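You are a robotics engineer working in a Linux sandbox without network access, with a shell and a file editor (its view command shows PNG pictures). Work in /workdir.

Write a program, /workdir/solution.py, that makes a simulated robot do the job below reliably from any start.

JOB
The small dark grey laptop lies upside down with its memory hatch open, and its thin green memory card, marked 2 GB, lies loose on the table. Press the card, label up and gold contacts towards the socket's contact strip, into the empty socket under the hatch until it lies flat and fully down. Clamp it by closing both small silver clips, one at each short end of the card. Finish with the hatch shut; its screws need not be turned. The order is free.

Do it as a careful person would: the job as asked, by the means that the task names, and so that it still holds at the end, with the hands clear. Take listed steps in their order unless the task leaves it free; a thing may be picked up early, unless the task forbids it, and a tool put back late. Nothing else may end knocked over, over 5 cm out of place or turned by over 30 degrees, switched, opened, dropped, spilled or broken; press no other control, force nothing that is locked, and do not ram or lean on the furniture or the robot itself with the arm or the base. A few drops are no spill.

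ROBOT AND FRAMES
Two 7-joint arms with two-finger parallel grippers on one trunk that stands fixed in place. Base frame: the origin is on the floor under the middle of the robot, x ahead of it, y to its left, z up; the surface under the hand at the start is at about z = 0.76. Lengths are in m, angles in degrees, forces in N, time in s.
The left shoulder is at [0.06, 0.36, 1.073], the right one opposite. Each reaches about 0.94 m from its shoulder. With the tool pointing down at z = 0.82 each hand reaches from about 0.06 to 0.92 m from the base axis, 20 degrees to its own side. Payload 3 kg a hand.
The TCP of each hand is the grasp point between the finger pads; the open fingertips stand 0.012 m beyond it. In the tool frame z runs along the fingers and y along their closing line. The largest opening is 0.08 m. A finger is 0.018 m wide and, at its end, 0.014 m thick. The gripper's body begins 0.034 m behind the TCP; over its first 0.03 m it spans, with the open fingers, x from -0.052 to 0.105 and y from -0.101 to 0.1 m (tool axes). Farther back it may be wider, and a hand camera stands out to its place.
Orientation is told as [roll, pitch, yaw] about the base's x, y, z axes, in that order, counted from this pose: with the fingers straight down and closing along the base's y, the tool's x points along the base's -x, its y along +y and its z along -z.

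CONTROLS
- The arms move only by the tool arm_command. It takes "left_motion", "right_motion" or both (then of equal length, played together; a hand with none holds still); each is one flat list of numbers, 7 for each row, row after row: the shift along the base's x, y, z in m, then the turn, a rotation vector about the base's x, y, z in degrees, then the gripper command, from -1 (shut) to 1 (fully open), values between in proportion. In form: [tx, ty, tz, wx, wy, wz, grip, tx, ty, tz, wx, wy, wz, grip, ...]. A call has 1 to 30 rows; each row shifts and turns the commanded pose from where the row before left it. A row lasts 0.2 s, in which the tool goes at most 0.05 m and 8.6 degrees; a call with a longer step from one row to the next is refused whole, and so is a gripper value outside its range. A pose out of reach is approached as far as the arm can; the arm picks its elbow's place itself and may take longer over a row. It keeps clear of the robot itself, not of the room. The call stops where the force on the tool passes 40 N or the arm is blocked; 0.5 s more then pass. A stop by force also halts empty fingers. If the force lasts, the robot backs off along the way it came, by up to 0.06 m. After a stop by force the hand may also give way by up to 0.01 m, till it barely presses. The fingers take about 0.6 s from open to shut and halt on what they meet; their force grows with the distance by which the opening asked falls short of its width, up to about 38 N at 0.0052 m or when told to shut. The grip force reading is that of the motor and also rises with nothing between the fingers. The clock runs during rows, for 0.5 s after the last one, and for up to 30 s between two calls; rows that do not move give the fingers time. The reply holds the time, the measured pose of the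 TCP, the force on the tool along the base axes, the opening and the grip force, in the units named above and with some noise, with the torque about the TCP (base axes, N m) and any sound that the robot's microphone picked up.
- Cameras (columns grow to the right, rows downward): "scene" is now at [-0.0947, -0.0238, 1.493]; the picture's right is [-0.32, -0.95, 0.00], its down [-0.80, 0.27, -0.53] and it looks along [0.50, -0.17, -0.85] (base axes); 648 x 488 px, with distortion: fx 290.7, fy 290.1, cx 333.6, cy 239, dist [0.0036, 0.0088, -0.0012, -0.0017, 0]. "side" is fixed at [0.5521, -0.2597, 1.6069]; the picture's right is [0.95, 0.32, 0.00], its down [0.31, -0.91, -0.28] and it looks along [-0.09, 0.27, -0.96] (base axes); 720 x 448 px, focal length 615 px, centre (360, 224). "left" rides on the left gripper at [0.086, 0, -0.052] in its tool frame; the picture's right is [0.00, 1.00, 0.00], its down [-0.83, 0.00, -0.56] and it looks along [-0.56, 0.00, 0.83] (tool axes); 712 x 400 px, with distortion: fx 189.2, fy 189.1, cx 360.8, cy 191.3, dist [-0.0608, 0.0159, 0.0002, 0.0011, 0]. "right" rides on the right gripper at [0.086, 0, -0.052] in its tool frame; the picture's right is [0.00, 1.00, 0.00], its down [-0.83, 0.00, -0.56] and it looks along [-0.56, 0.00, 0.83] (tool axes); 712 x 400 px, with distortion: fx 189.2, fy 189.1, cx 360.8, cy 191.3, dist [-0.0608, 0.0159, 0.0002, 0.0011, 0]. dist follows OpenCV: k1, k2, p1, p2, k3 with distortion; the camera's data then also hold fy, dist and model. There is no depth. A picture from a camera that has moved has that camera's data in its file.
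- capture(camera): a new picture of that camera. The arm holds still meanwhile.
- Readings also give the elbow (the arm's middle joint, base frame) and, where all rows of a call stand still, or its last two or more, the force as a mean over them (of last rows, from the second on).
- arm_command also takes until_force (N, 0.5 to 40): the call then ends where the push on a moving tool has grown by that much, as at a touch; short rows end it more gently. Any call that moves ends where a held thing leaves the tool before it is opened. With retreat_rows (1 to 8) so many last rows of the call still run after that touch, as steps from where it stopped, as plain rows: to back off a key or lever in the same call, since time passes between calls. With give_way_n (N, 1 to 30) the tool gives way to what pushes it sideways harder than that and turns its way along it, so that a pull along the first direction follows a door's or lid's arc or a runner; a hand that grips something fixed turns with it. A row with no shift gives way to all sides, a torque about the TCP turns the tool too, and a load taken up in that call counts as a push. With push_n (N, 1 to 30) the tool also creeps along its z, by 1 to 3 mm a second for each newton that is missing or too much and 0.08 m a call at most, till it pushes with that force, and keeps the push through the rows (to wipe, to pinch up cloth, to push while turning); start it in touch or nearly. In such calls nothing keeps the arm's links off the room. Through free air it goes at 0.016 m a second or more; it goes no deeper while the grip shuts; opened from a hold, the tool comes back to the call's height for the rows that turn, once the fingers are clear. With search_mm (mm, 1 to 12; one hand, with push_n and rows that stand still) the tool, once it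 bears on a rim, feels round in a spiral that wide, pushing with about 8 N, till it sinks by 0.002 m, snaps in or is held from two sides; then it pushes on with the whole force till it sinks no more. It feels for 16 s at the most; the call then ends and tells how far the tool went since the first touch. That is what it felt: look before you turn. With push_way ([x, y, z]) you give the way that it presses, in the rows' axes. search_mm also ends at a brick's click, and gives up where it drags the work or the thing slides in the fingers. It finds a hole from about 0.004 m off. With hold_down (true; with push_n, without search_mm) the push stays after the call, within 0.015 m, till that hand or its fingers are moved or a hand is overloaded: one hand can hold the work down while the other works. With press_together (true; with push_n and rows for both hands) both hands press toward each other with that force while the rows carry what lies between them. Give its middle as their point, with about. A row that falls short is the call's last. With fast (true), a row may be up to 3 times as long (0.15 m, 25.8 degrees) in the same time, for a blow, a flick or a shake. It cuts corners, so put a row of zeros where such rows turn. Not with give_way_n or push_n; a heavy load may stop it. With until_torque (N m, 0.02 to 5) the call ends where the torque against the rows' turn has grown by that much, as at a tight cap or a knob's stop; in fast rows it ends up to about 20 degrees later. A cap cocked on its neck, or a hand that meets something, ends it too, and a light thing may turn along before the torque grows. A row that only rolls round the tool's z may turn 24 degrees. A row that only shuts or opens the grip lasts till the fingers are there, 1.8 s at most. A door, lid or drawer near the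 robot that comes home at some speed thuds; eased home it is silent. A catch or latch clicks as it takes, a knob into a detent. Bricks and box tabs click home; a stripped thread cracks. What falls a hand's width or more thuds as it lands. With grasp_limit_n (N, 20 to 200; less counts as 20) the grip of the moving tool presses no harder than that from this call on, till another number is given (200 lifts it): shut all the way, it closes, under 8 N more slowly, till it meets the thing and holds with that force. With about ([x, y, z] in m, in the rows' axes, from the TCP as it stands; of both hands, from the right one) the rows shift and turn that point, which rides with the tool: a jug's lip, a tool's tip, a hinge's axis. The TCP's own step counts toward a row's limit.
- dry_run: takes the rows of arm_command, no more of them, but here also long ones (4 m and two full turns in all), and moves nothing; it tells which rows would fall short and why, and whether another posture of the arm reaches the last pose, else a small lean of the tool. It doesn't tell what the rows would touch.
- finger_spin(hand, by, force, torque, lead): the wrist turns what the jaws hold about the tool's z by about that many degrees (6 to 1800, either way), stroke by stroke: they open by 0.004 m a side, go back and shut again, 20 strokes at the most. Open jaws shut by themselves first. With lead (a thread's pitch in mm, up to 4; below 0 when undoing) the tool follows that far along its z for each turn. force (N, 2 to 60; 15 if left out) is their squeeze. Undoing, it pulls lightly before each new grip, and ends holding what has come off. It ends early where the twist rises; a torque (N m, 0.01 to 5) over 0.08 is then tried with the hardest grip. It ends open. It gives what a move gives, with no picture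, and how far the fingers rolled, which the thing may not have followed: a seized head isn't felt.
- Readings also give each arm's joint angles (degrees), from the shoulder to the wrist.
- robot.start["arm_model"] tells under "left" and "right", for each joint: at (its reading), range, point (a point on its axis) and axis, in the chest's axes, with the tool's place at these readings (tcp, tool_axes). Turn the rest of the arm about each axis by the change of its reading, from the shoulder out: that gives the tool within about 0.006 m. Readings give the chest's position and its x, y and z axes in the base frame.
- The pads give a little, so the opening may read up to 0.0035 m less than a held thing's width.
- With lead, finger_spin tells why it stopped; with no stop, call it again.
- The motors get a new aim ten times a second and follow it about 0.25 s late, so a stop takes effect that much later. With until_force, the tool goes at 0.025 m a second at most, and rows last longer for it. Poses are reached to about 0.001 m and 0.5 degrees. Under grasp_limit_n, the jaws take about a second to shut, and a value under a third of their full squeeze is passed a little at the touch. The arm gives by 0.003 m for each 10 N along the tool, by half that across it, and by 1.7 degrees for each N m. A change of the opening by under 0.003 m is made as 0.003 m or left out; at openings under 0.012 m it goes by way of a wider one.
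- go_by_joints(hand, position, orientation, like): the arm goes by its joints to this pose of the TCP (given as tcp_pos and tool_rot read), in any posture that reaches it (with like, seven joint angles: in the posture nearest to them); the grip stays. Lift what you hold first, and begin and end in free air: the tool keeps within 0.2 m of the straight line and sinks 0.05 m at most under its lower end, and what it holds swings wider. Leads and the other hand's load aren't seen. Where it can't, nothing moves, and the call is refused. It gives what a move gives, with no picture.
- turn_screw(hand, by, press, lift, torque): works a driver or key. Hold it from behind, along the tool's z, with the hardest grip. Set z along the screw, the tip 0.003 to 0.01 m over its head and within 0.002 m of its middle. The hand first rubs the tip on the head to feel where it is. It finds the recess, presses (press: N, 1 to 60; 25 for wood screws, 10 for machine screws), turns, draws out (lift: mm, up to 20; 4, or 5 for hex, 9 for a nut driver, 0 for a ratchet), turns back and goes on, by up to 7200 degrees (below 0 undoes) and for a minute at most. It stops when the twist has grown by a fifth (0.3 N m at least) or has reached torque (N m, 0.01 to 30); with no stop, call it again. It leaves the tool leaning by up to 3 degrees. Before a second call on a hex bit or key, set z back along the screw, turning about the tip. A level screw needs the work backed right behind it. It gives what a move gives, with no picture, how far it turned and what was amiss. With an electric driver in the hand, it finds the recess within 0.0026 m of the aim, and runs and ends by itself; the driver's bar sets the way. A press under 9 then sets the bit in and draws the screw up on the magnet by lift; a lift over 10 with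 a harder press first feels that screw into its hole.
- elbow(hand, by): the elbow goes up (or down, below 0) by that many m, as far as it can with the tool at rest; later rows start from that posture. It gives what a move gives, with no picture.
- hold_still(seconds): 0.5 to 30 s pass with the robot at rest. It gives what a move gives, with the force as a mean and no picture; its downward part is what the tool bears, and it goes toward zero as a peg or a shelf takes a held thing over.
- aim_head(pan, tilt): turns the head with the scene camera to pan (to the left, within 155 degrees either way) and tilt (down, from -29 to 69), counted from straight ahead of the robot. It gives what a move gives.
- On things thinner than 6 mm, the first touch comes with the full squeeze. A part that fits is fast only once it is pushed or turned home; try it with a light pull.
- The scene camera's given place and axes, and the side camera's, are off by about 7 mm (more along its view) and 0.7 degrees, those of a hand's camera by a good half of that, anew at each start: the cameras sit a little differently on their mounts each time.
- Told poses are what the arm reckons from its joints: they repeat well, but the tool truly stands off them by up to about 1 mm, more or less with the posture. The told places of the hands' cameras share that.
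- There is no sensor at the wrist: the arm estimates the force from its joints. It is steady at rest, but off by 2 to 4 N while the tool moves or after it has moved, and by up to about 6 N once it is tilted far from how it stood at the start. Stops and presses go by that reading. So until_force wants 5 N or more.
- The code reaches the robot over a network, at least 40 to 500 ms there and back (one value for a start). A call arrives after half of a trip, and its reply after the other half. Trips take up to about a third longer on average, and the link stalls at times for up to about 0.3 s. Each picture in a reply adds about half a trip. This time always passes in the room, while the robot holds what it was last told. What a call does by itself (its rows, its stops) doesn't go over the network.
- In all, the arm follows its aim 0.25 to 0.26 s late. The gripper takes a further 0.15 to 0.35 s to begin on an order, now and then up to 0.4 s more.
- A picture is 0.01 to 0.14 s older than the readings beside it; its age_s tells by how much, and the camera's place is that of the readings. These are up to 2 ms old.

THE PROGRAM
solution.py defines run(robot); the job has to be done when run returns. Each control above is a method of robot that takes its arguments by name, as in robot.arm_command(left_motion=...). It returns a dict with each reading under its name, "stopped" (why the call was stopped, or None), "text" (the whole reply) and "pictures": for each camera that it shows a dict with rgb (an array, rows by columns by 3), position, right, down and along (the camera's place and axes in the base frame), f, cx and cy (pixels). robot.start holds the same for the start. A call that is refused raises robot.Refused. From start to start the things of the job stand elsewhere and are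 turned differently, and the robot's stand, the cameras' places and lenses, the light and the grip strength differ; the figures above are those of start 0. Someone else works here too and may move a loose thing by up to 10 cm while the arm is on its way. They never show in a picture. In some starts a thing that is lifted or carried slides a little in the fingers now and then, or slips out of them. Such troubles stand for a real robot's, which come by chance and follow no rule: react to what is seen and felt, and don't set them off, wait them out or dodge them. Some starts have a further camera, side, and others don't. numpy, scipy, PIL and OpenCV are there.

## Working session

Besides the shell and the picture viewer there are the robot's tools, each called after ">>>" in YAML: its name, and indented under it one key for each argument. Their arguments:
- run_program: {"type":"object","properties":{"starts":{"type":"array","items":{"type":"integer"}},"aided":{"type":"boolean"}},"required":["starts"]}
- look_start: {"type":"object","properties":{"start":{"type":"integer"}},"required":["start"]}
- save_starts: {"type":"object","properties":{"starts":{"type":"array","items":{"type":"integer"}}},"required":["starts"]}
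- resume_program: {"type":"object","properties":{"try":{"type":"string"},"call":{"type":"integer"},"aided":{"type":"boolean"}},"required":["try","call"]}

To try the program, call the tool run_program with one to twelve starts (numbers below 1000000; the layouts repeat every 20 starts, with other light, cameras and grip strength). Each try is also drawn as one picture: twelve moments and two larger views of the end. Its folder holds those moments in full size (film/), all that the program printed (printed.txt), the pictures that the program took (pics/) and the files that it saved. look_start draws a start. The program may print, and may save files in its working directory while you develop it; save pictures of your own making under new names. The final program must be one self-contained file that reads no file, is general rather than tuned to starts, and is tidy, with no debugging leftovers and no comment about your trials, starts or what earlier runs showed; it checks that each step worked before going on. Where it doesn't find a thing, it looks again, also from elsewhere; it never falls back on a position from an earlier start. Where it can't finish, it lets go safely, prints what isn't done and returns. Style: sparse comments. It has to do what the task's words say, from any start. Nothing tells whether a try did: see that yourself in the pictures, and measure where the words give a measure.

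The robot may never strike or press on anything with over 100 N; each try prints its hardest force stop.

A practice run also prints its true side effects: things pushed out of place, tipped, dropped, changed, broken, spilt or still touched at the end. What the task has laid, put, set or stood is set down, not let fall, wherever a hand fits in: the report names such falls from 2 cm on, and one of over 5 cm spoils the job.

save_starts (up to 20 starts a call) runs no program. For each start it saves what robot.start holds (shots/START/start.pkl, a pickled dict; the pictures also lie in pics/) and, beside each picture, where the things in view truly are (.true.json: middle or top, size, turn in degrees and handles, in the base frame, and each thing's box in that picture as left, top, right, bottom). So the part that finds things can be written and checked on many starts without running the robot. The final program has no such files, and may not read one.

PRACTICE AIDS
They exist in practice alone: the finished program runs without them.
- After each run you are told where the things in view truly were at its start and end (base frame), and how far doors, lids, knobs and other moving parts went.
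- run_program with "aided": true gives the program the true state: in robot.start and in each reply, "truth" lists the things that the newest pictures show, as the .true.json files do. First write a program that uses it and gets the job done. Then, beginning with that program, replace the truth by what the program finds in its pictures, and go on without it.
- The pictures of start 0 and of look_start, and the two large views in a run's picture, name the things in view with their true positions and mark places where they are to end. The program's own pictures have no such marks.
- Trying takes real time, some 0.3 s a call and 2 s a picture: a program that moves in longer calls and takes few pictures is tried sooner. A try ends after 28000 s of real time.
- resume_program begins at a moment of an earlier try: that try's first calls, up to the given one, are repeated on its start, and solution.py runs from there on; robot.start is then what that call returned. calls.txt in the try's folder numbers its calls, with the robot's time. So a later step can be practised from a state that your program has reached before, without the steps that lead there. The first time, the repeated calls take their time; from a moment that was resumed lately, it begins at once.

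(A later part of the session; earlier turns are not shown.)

View /workdir/dev/a.png

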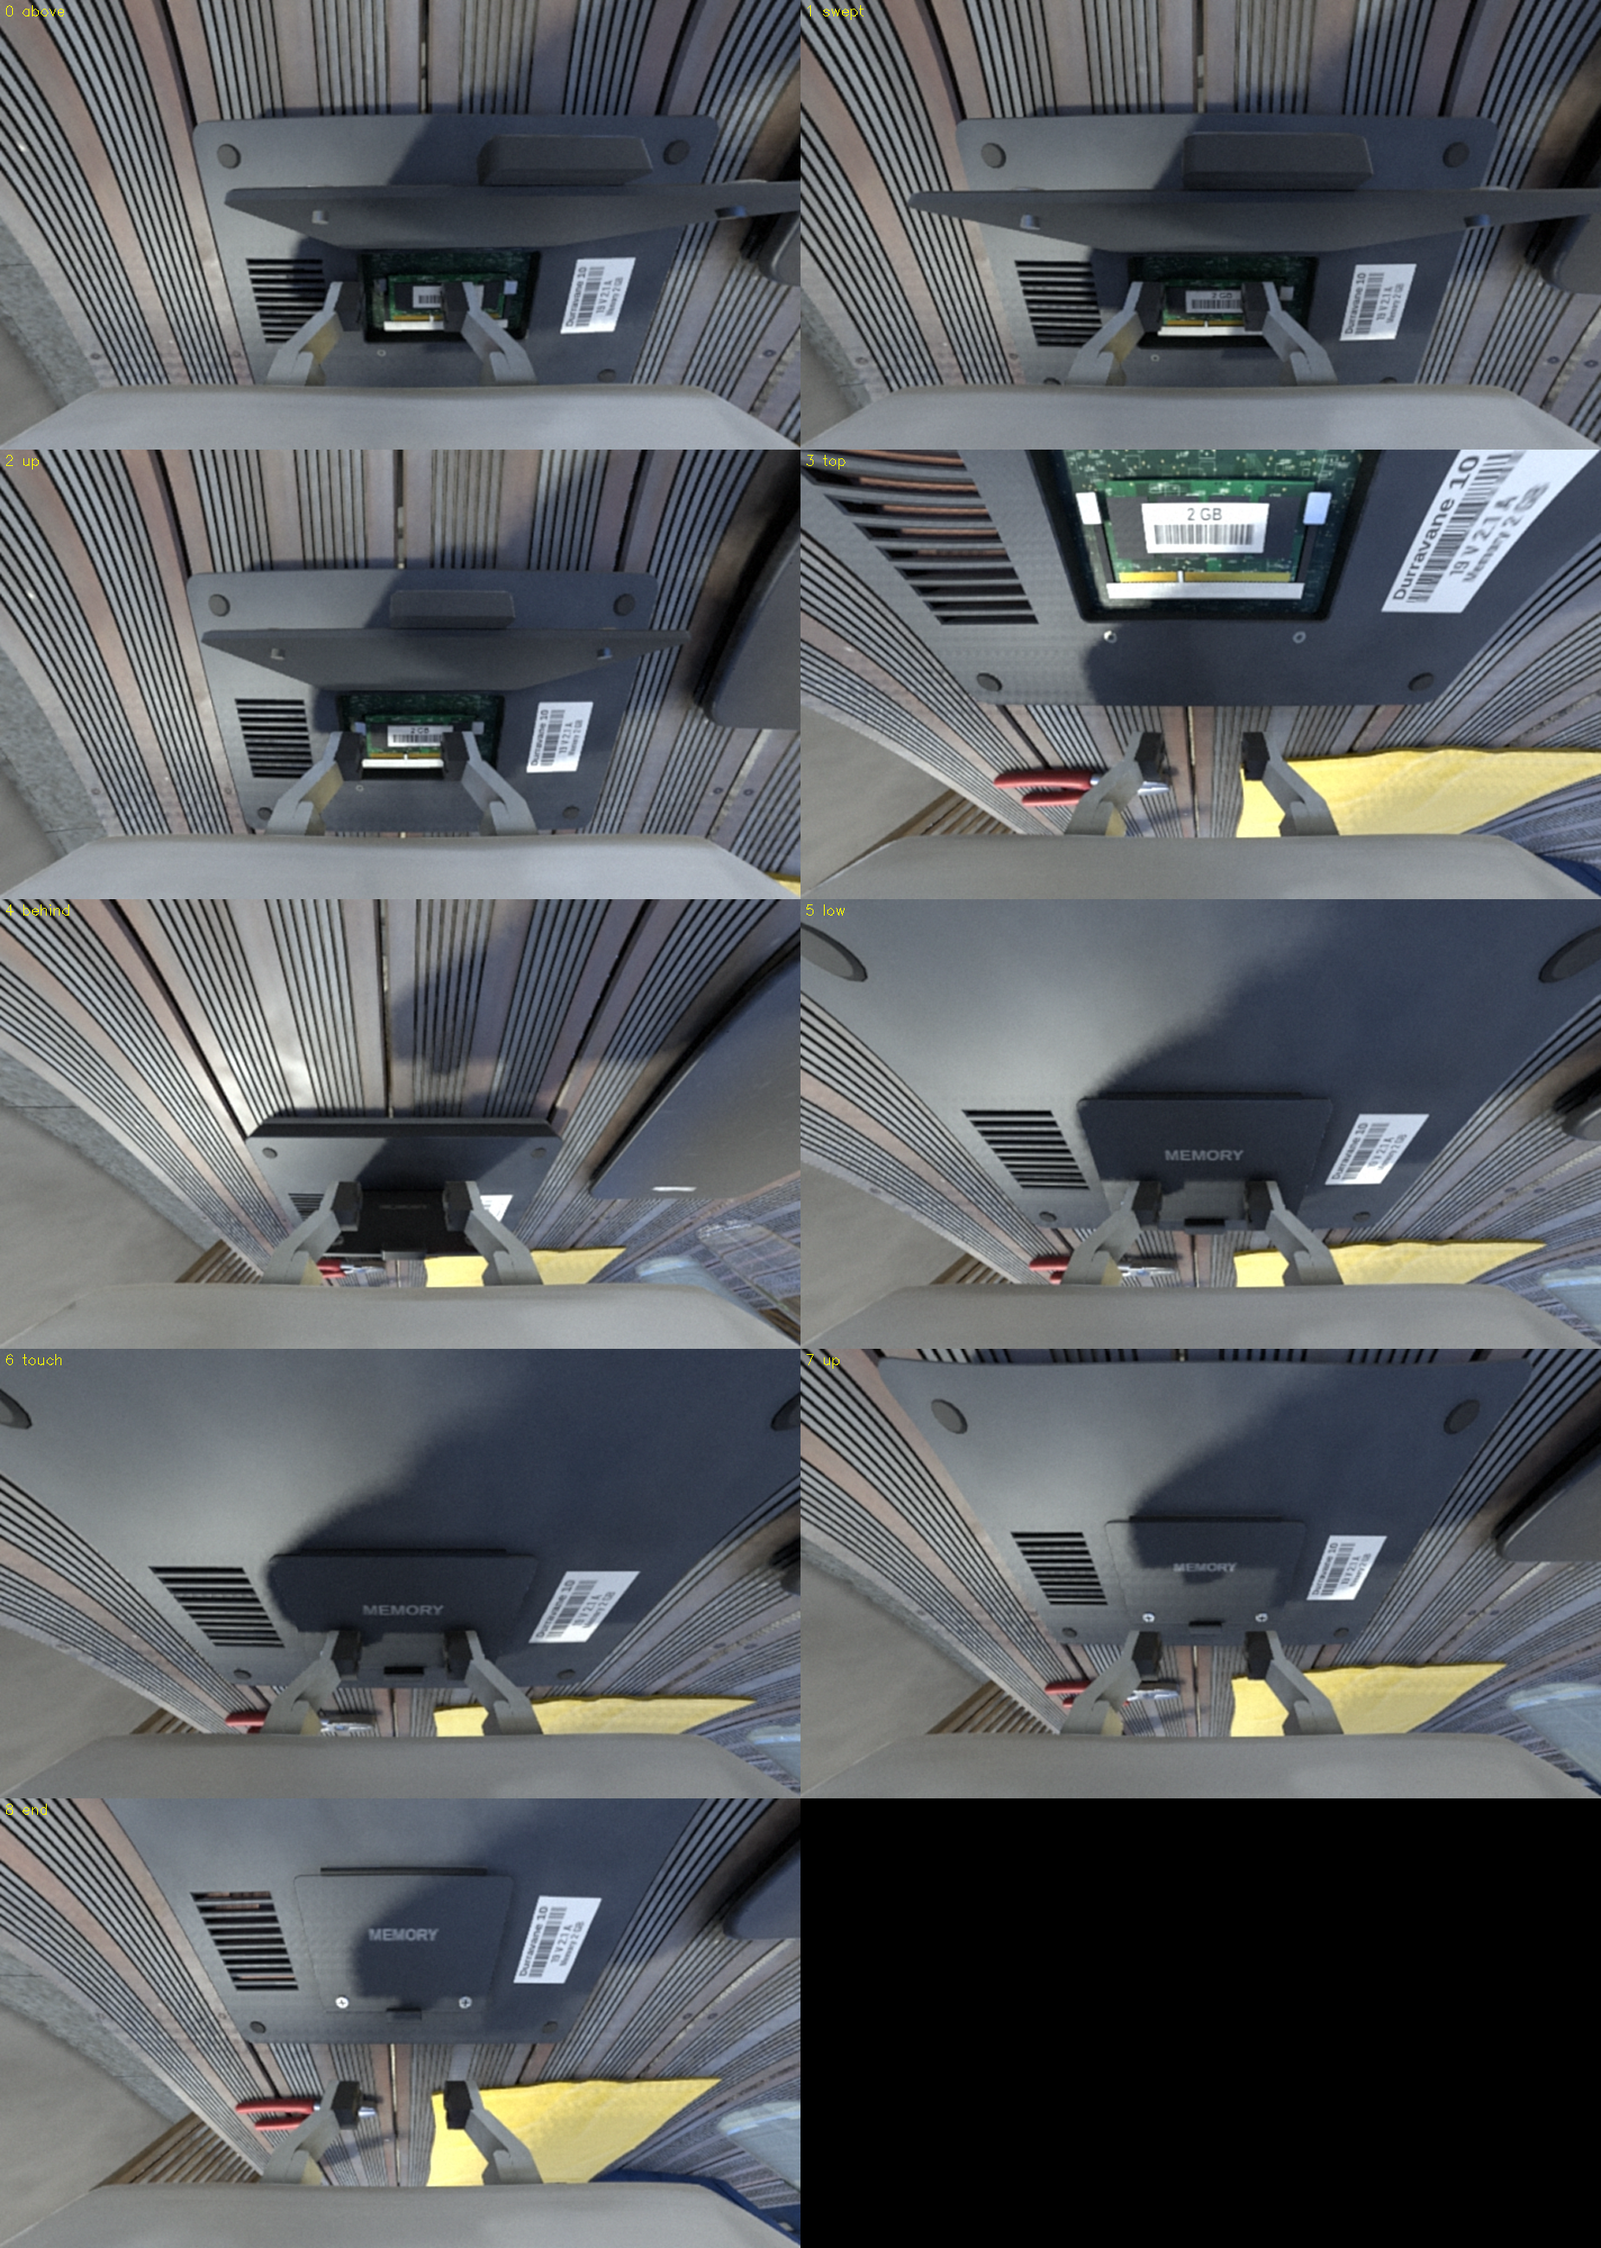

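```bash
cd /workdir && ls && ls dev runs && cat dev/lib0.py dev/head.py && cat dev/e9.py && cat dev/geo.py dev/ba.py dev/v3.py
```

```text
dev
pics
runs
shots
solution.py
start0
summ.py
dev:
a.png
b.png
ba.py
c.png
camt.py
crop.py
e1.py
e2.py
e3.py
e4.py
e5.py
e6.py
e7.py
e8.py
e9.py
geo.py
head.py
lib0.py
m7.npy
m_left.png
m_right.png
m_scene.png
m_side.png
mont.py
t1.py
v1.py
v2.py
v3.py
v4.py
v5.py

runs:
002_start7
003_start7
004_start7
005_start7
006_start7
007_start7
008_start7
009_start7
010_start7
import numpy as np, cv2, pickle
from scipy.spatial.transform import Rotation as Rot
np.set_printoptions(precision=2,suppress=True,linewidth=200)
DOWN=np.diag([-1.,1,-1])
def rz(a): return Rot.from_euler('z',a,degrees=True).as_matrix()
def ry(a): return Rot.from_euler('y',a,degrees=True).as_matrix()
def rx(a): return Rot.from_euler('x',a,degrees=True).as_matrix()
TIP=np.array([0,0,0.012])
class Arm:
    def __init__(s,robot,hand):
        s.r=robot; s.h=hand; s.org=np.zeros(3)
        s.read(robot.start); s.sync(); s.grip=min(1,s.w/0.04-1) if s.w>0.001 else -1
    def sync(s): s.cp=s.p.copy(); s.cR=s.R.copy()
    def read(s,o):
        s.last=o
        s.p=np.array(o[s.h+'_tcp_pos'],float)
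        s.R=Rot.from_euler('xyz',o[s.h+'_tool_rot'],degrees=True).as_matrix()@DOWN
        s.F=np.array(o[s.h+'_contact_force']); s.w=o[s.h+'_grip_width']
    def rows(s,rows,**k):
        o=s.r.arm_command(**{s.h+'_motion':[float(v) for r in rows for v in r]},**k)
        s.read(o)
        for r in rows:
            s.cp=s.cp+r[:3]; s.cR=Rot.from_rotvec(r[3:6],degrees=True).as_matrix()@s.cR
        if o['stopped'] or 'push_n' in k or 'give_way_n' in k: s.sync()
        ex=[x for x in o['text'].split('\n') if not x.startswith(('left','right','time','chest','head','truth'))]
        if ex: print('   >>',' | '.join(ex).replace('the force on the tool changed by as much as was asked; the commanded pose now lies on the row\'s line, as far along as the tool got','touch')[:400])
        return o
    def go(s,p,R=None,step=0.04,turn=7.5,grip=None,rv=None,tail=0,**k):
        if grip is not None: s.grip=grip
        d=np.array(p)-s.cp
        if rv is None: rv=np.zeros(3) if R is None else Rot.from_matrix(R@s.cR.T).as_rotvec(degrees=True)
        rv=np.array(rv,float)
        n=int(max(1,np.ceil(np.linalg.norm(d)/step),np.ceil(np.linalg.norm(rv)/turn)))
        rows=[[*(d/n),*(rv/n),s.grip]]*n+[[0]*6+[s.grip]]*tail
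        for i in range(0,len(rows),30):
            o=s.rows(rows[i:i+30],**k)
            if o['stopped']: break
        return o
    def tip(s,p,R=None,**k):
        return s.go(np.array(p)-(s.cR if R is None else R)@TIP,R,**k)
    def by(s,d,**k): return s.go(s.cp+np.array(d)*1e-3,**k)
    def jaw(s,w,n=4,**k):
        s.grip=float(np.clip(w/0.04-1,-1,1)); return s.rows([[0]*6+[s.grip]]*n,**k)
    def fine(s,p,tol=(0.0003,0.00015,0.0004),n=8):
        for i in range(n):
            e=np.array(p)-(s.p+s.R@TIP)
            if np.all(abs(e)<=np.array(tol)): break
            s.go(s.cp+e*0.8,tail=1)
        print('fine',i,e*1e3)
    def say(s,t=''):
        o=s.last
        print(t,'t',o['time'],'tip',(s.p+s.R@TIP-s.org)*1e3,'lag',(s.p-s.cp)*1e3,'rot',o[s.h+'_tool_rot'],'F',s.F,'w',s.w,'g',o[s.h+'_grasp_force'],'STOP' if o['stopped'] else '')
def truth(o,name):
    for t in o.get('truth',[]):
        if t['name']==name: return t
def tell(o):
    r=[]
    for t in o.get('truth',[]):
        if 'memory' in t['name'] or 'laptop' in t['name']:
            r.append(t['name'].replace('memory ','')+' '+(str(t['now']) if 'now' in t else f"{t['centre']} y{t['yaw']} t{t['tilt']} {t['foot_top_z']}"))
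    print('      ',' | '.join(r))
def setup(robot,L):
    a=Arm(robot,'right'); a.org=L
    log=[]
    def snap(n,c='right',only=None):
        o=robot.capture(camera=c); a.say(n); tell(o); log.append((n,o)); pickle.dump(log,open('log.pkl','wb'))
    return a,snap
def run(robot):
    L=np.array([0.47,0.0495,0.76])
    a,snap=setup(robot,L)
    R=ry(20)@DOWN
    a.tip(L+[-0.003,-0.026,0.034],R,tail=1); snap('above')
    o=a.by([0,0,-10],step=0.0005,until_force=5); a.say('touch')
    z=(a.p+a.R@TIP)[2]-0.76
    a.tip(L+[-0.003,-0.026,z+0.0002],R)
    o=a.by([0,16,0],step=0.001,tail=1); snap('swept'); print({k:v for k,v in o.items() if not k.startswith(('left','right','truth','text'))})
    a.by([0,0,15],step=0.003,tail=3); snap('up')
    a.tip(L+[0.03,0,0.10],R)
    a.tip(L+[0.10,0,0.08],DOWN)
    a.tip(L+[0.10,0,0.038],DOWN,tail=1); snap('top')
    a.tip(L+[0.10,0,0.15],DOWN,grip=0.05)
    a.tip(L+[-0.10,0,0.15],DOWN)
    a.tip(L+[-0.10,0,0.08],DOWN); snap('behind')
    P=L+[-0.025,0,0.027]
    for ang in range(125,-1,-8):
        t=np.radians(ang); r=0.060
        e=P+r*np.array([np.cos(t),0,np.sin(t)])+0.003*np.array([-np.sin(t),0,np.cos(t)])
        if ang>90: e[0]=min(e[0],P[0]+0.08*np.cos(t)-0.003)
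        a.tip(e-[0.009,0,0],DOWN,step=0.004); a.say(ang); tell(a.last)
    snap('low')
    a.by([0,0,-12],step=0.0005,until_force=5); snap('touch')
    for i in range(5):
        a.by([0,0,-1],tail=3); a.say('press'); tell(a.last)
    a.by([0,0,40],step=0.01,tail=3); snap('up')
    a.tip(L+[0.07,0,0.08],DOWN); snap('end')
import numpy as np, cv2, pickle
from scipy.spatial.transform import Rotation as Rot
def camR(p): 
    M=np.array([p['right'],p['down'],p['along']],float)
    u,_,v=np.linalg.svd(M); return u@v
def pose(p,m=None):
    Rc=camR(p); c=np.array(p['position'],float)
    if m is not None:
        c=c+Rc.T@m[:3]; Rc=Rot.from_rotvec(m[3:6]).as_matrix().T@Rc
    return Rc,c
def proj(p,X,m=None):
    Rc,c=pose(p,m)
    Y=(np.asarray(X,float)-c)@Rc.T
    x,y=Y[...,0]/Y[...,2],Y[...,1]/Y[...,2]
    k1,k2,p1,p2,k3=p.get('dist',np.zeros(5)); r=x*x+y*y
    g=1+k1*r+k2*r*r+k3*r**3
    return np.stack([p['f']*(x*g+2*p1*x*y+p2*(r+2*x*x))+p['cx'],p.get('fy',p['f'])*(y*g+p1*(r+2*y*y)+2*p2*x*y)+p['cy']],-1)
def ortho(p,c,half,res,z,m=None,gam=0.75):
    # up = +x, left = +y
    xs=c[0]+np.arange(half[0],-half[0],-res); ys=c[1]+np.arange(half[1],-half[1],-res)
    X=np.stack([*np.meshgrid(xs,ys,indexing='ij'),np.full((len(xs),len(ys)),z)],-1)
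    uv=proj(p,X,m).astype(np.float32)
    im=cv2.remap(p['rgb'][:,:,::-1],uv[...,0],uv[...,1],cv2.INTER_CUBIC)
    return (255*(im/255.)**gam).astype(np.uint8)
def sheet(ims,cols):
    ims=list(ims)
    while len(ims)%cols: ims.append(ims[0]*0)
    return np.vstack([np.hstack(ims[i:i+cols]) for i in range(0,len(ims),cols)])
import sys; sys.path.insert(0,'dev')
from geo import *
from scipy.optimize import least_squares
def rays(p,uv,m=None):
    K=np.array([[p['f'],0,p['cx']],[0,p.get('fy',p['f']),p['cy']],[0,0,1]])
    xy=cv2.undistortPointsIter(np.asarray(uv,float).reshape(-1,1,2),K,np.array(p['dist'],float),None,None,(3,30,1e-9)).reshape(-1,2)
    d=np.c_[xy,np.ones(len(xy))]; d/=np.linalg.norm(d,axis=1)[:,None]
    return d
def tri(pics,obs,m):
    A=np.zeros((3,3)); b=np.zeros(3)
    for i,uv in obs:
        Rc,c=pose(pics[i],m); d=Rc.T@rays(pics[i],uv)[0]
        M=np.eye(3)-np.outer(d,d); A+=M; b+=M@c
    X=np.linalg.solve(A,b)
    return X,[np.round(proj(pics[i],X,m)-uv,1).tolist() for i,uv in obs]
if __name__=='__main__':
    log=pickle.load(open('runs/003_start7/log.pkl','rb'))
    pics=[o['pictures']['right'] for n,o in log]
    sift=cv2.SIFT_create(contrastThreshold=0.01)
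    F=[]
    c=[0.45,0.05]; half=[0.17,0.17]; res=0.0005; z=0.78
    for p in pics:
        im=ortho(p,c,half,res,z); g=cv2.cvtColor(im,cv2.COLOR_BGR2GRAY)
        k,d=sift.detectAndCompute(g,None)
        xy=np.array([q.pt for q in k]); X=np.c_[c[0]+half[0]-xy[:,1]*res,c[1]+half[1]-xy[:,0]*res,np.full(len(xy),z)]
        uv=proj(p,X); ok=(uv[:,1]>5)&(uv[:,1]<245)&(uv[:,0]>40)&(uv[:,0]<670)&(np.array([q.size for q in k])<12)
        F.append((X[ok],uv[ok],d[ok]))
    bf=cv2.BFMatcher(); M=[]
    for i in range(len(pics)):
        for j in range(i):
            if np.linalg.norm(pics[i]['position']-pics[j]['position'])<0.03 or min(len(F[i][2]),len(F[j][2]))<5: continue
            mm=[a for a,b in bf.knnMatch(F[i][2],F[j][2],k=2) if a.distance<0.7*b.distance and np.linalg.norm(F[i][0][a.queryIdx]-F[j][0][a.trainIdx])<0.02]
            if len(mm)>4: M.append((i,j,rays(pics[i],F[i][1][[a.queryIdx for a in mm]]),rays(pics[j],F[j][1][[a.trainIdx for a in mm]])))
    print(len(M),sum(len(x[2]) for x in M))
    def f(m):
        P=[pose(p,m) for p in pics]; r=[]
        for i,j,a,b in M:
            a=a@P[i][0]; b=b@P[j][0]; t=P[j][1]-P[i][1]
            n=np.cross(a,b); e=n@t/np.sqrt(np.sum(np.cross(t,a)**2,1)+np.sum(np.cross(t,b)**2,1))
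            r.append(e*189)
        return np.concatenate(r)
    m=np.zeros(6)
    for s in (2,0.5): m=least_squares(f,m,loss='cauchy',f_scale=s,x_scale=[1e-3]*3+[1e-2]*3).x
    print(m[:3]*1e3,np.degrees(m[3:]),np.median(abs(f(m))),np.median(abs(f(m*0))))
    np.save('dev/m7.npy',m)
import sys; sys.path.insert(0,'dev')
from geo import *
log=pickle.load(open(sys.argv[1]+'/log.pkl','rb'))
ims=[]
for i,(n,o) in enumerate(log):
    p=list(o['pictures'].values())[0]
    im=cv2.resize(p['rgb'][:,:,::-1],(926,520),interpolation=cv2.INTER_CUBIC)
    cv2.putText(im,f'{i} {n}',(5,18),0,0.55,(0,255,255),1); ims.append(im)
cv2.imwrite('dev/a.png',sheet(ims,2))
```

```bash
cd /workdir && for f in dev/e5.py dev/e6.py dev/e7.py dev/e8.py; do echo "#### $f"; cat $f; done; cat runs/010_start7/calls.txt | tail -30; nproc; free -g; python3 -c "import cv2, scipy, numpy; print(cv2.__version__, scipy.__version__, numpy.__version__)"
```

```text
#### dev/e5.py
def run(robot):
    L=np.array(truth(robot.start,'small laptop')['centre']); L[2]=0.76
    C=L+[-0.16,0.05,0]
    a=Arm(robot,'right'); l=Arm(robot,'left'); a.org=L
    log=[]
    def snap(n,c='right'):
        o=robot.capture(camera=c); a.say(n); tell(o); log.append((n,o)); pickle.dump(log,open('log.pkl','wb'))
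    l.go([0.45,0.45,1.12])
    a.tip(C+[0,0,0.2],DOWN)
    a.tip(C+[-0.001,0,0.008],tail=2); a.say('above')
    a.by([0,0,-12],step=0.001,until_force=6); a.say('touch')
    a.jaw(0.08); a.say('still')
    z=(a.p+a.R@TIP)[2]
    a.tip(C+[-0.001,0,z-0.76+0.0005],tail=2); a.say('up')
    snap('before')
    a.jaw(0.072); a.say('72')
    a.jaw(0.0,n=7,grasp_limit_n=20); snap('gripped')
    a.by([0,0,15],step=0.005); snap('lifted')
    a.by([0,0,110]); snap('high')
    R=ry(20)@DOWN
    a.tip(L+[0.02,0,0.125],R)
    a.tip(L+[0.011,0,0.05],R); snap('over')
    a.tip(L+[0.011,0,0.033],R,step=0.005); a.fine(L+[0.011,0,0.033]); snap('near')
#### dev/e6.py
def run(robot):
    L=np.array([0.47,0.05,0.76])
    a,snap=setup(robot,L); a.grip=-1
    R=ry(20)@DOWN
    a.tip(L+[0.008,0,0.031],R,step=0.005); a.fine(L+[0.008,0,0.031],n=4); snap('near')
    a.by([0,0,-8],step=0.0005,until_force=5); snap('touch')
    a.jaw(0.0715,n=5); snap('released')
    a.by([4,0,12],step=0.004); snap('up')
    a.tip(L+[0.03,0,0.10],R)
    a.tip(L+[0.10,0,0.08],DOWN)
    a.tip(L+[0.10,0,0.038],DOWN,tail=1); snap('top')
    a.tip(L+[0.10,0.04,0.038],DOWN,tail=1); snap('top')
    a.tip(L+[0.10,-0.04,0.038],DOWN,tail=1); snap('top')
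#### dev/e7.py
def run(robot):
    L=np.array([0.47,0.0495,0.76])
    a,snap=setup(robot,L)
    R=ry(20)@DOWN
    a.tip(L+[0.10,0,0.08],DOWN,grip=-1)
    a.tip(L+[0.03,0,0.08],R)
    a.tip(L+[0.001,0,0.034],R,tail=1); snap('above')
    a.by([0,0,-10],step=0.0005,until_force=5); snap('touch')
    for i in range(8):
        a.by([0,0,-1],tail=3); a.say('press'); tell(a.last)
    snap('pressed')
    a.by([0,0,15],step=0.003,tail=3); snap('up')
    a.tip(L+[0.03,0,0.10],R)
    a.tip(L+[0.10,0,0.08],DOWN)
    a.tip(L+[0.10,0,0.038],DOWN,tail=1); snap('top')
    a.tip(L+[0.10,0.04,0.038],DOWN,tail=1); snap('top')
    a.tip(L+[0.10,-0.04,0.038],DOWN,tail=1); snap('top')
#### dev/e8.py
def run(robot):
    L=np.array([0.47,0.0495,0.76])
    a,snap=setup(robot,L)
    R=ry(15)@DOWN
    a.tip(L+[0.10,0,0.08],DOWN,grip=0)
    a.tip(L+[0.03,0,0.08],R)
    a.tip(L+[-0.003,0.026,0.034],R,tail=1); snap('above')
    a.by([0,0,-10],step=0.0005,until_force=5); snap('touch')
    z=(a.p+a.R@TIP)[2]-0.76
    a.tip(L+[-0.003,0.026,z+0.0003],R)
    for i in range(18):
        a.by([0,-1,0],tail=1); a.say('push'); tell(a.last)
        if i%4==3: snap('push')
    a.by([0,0,15],step=0.003,tail=3); snap('up')
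117 132.7 s arm_command
118 132.8 s capture
119 134.6 s arm_command
120 135.8 s arm_command
121 137.0 s arm_command
122 138.3 s arm_command
123 139.5 s arm_command
124 140.8 s arm_command
125 142.0 s arm_command
126 143.2 s arm_command
127 144.5 s arm_command
128 145.7 s arm_command
129 147.0 s arm_command
130 148.2 s arm_command
131 149.4 s arm_command
132 150.7 s arm_command
133 151.9 s arm_command
134 153.2 s arm_command
135 153.3 s capture
136 157.1 s arm_command
137 157.2 s capture
138 158.8 s arm_command
139 160.2 s arm_command
140 161.6 s arm_command
141 163.1 s arm_command
142 164.5 s arm_command
143 166.8 s arm_command
144 166.9 s capture
145 168.0 s arm_command
146 168.2 s capture
2
               total        used        free      shared  buff/cache   available
Mem:               3           0           3           0           0           3
Swap:              0           0           0
4.12.0 1.16.1 2.3.5
```

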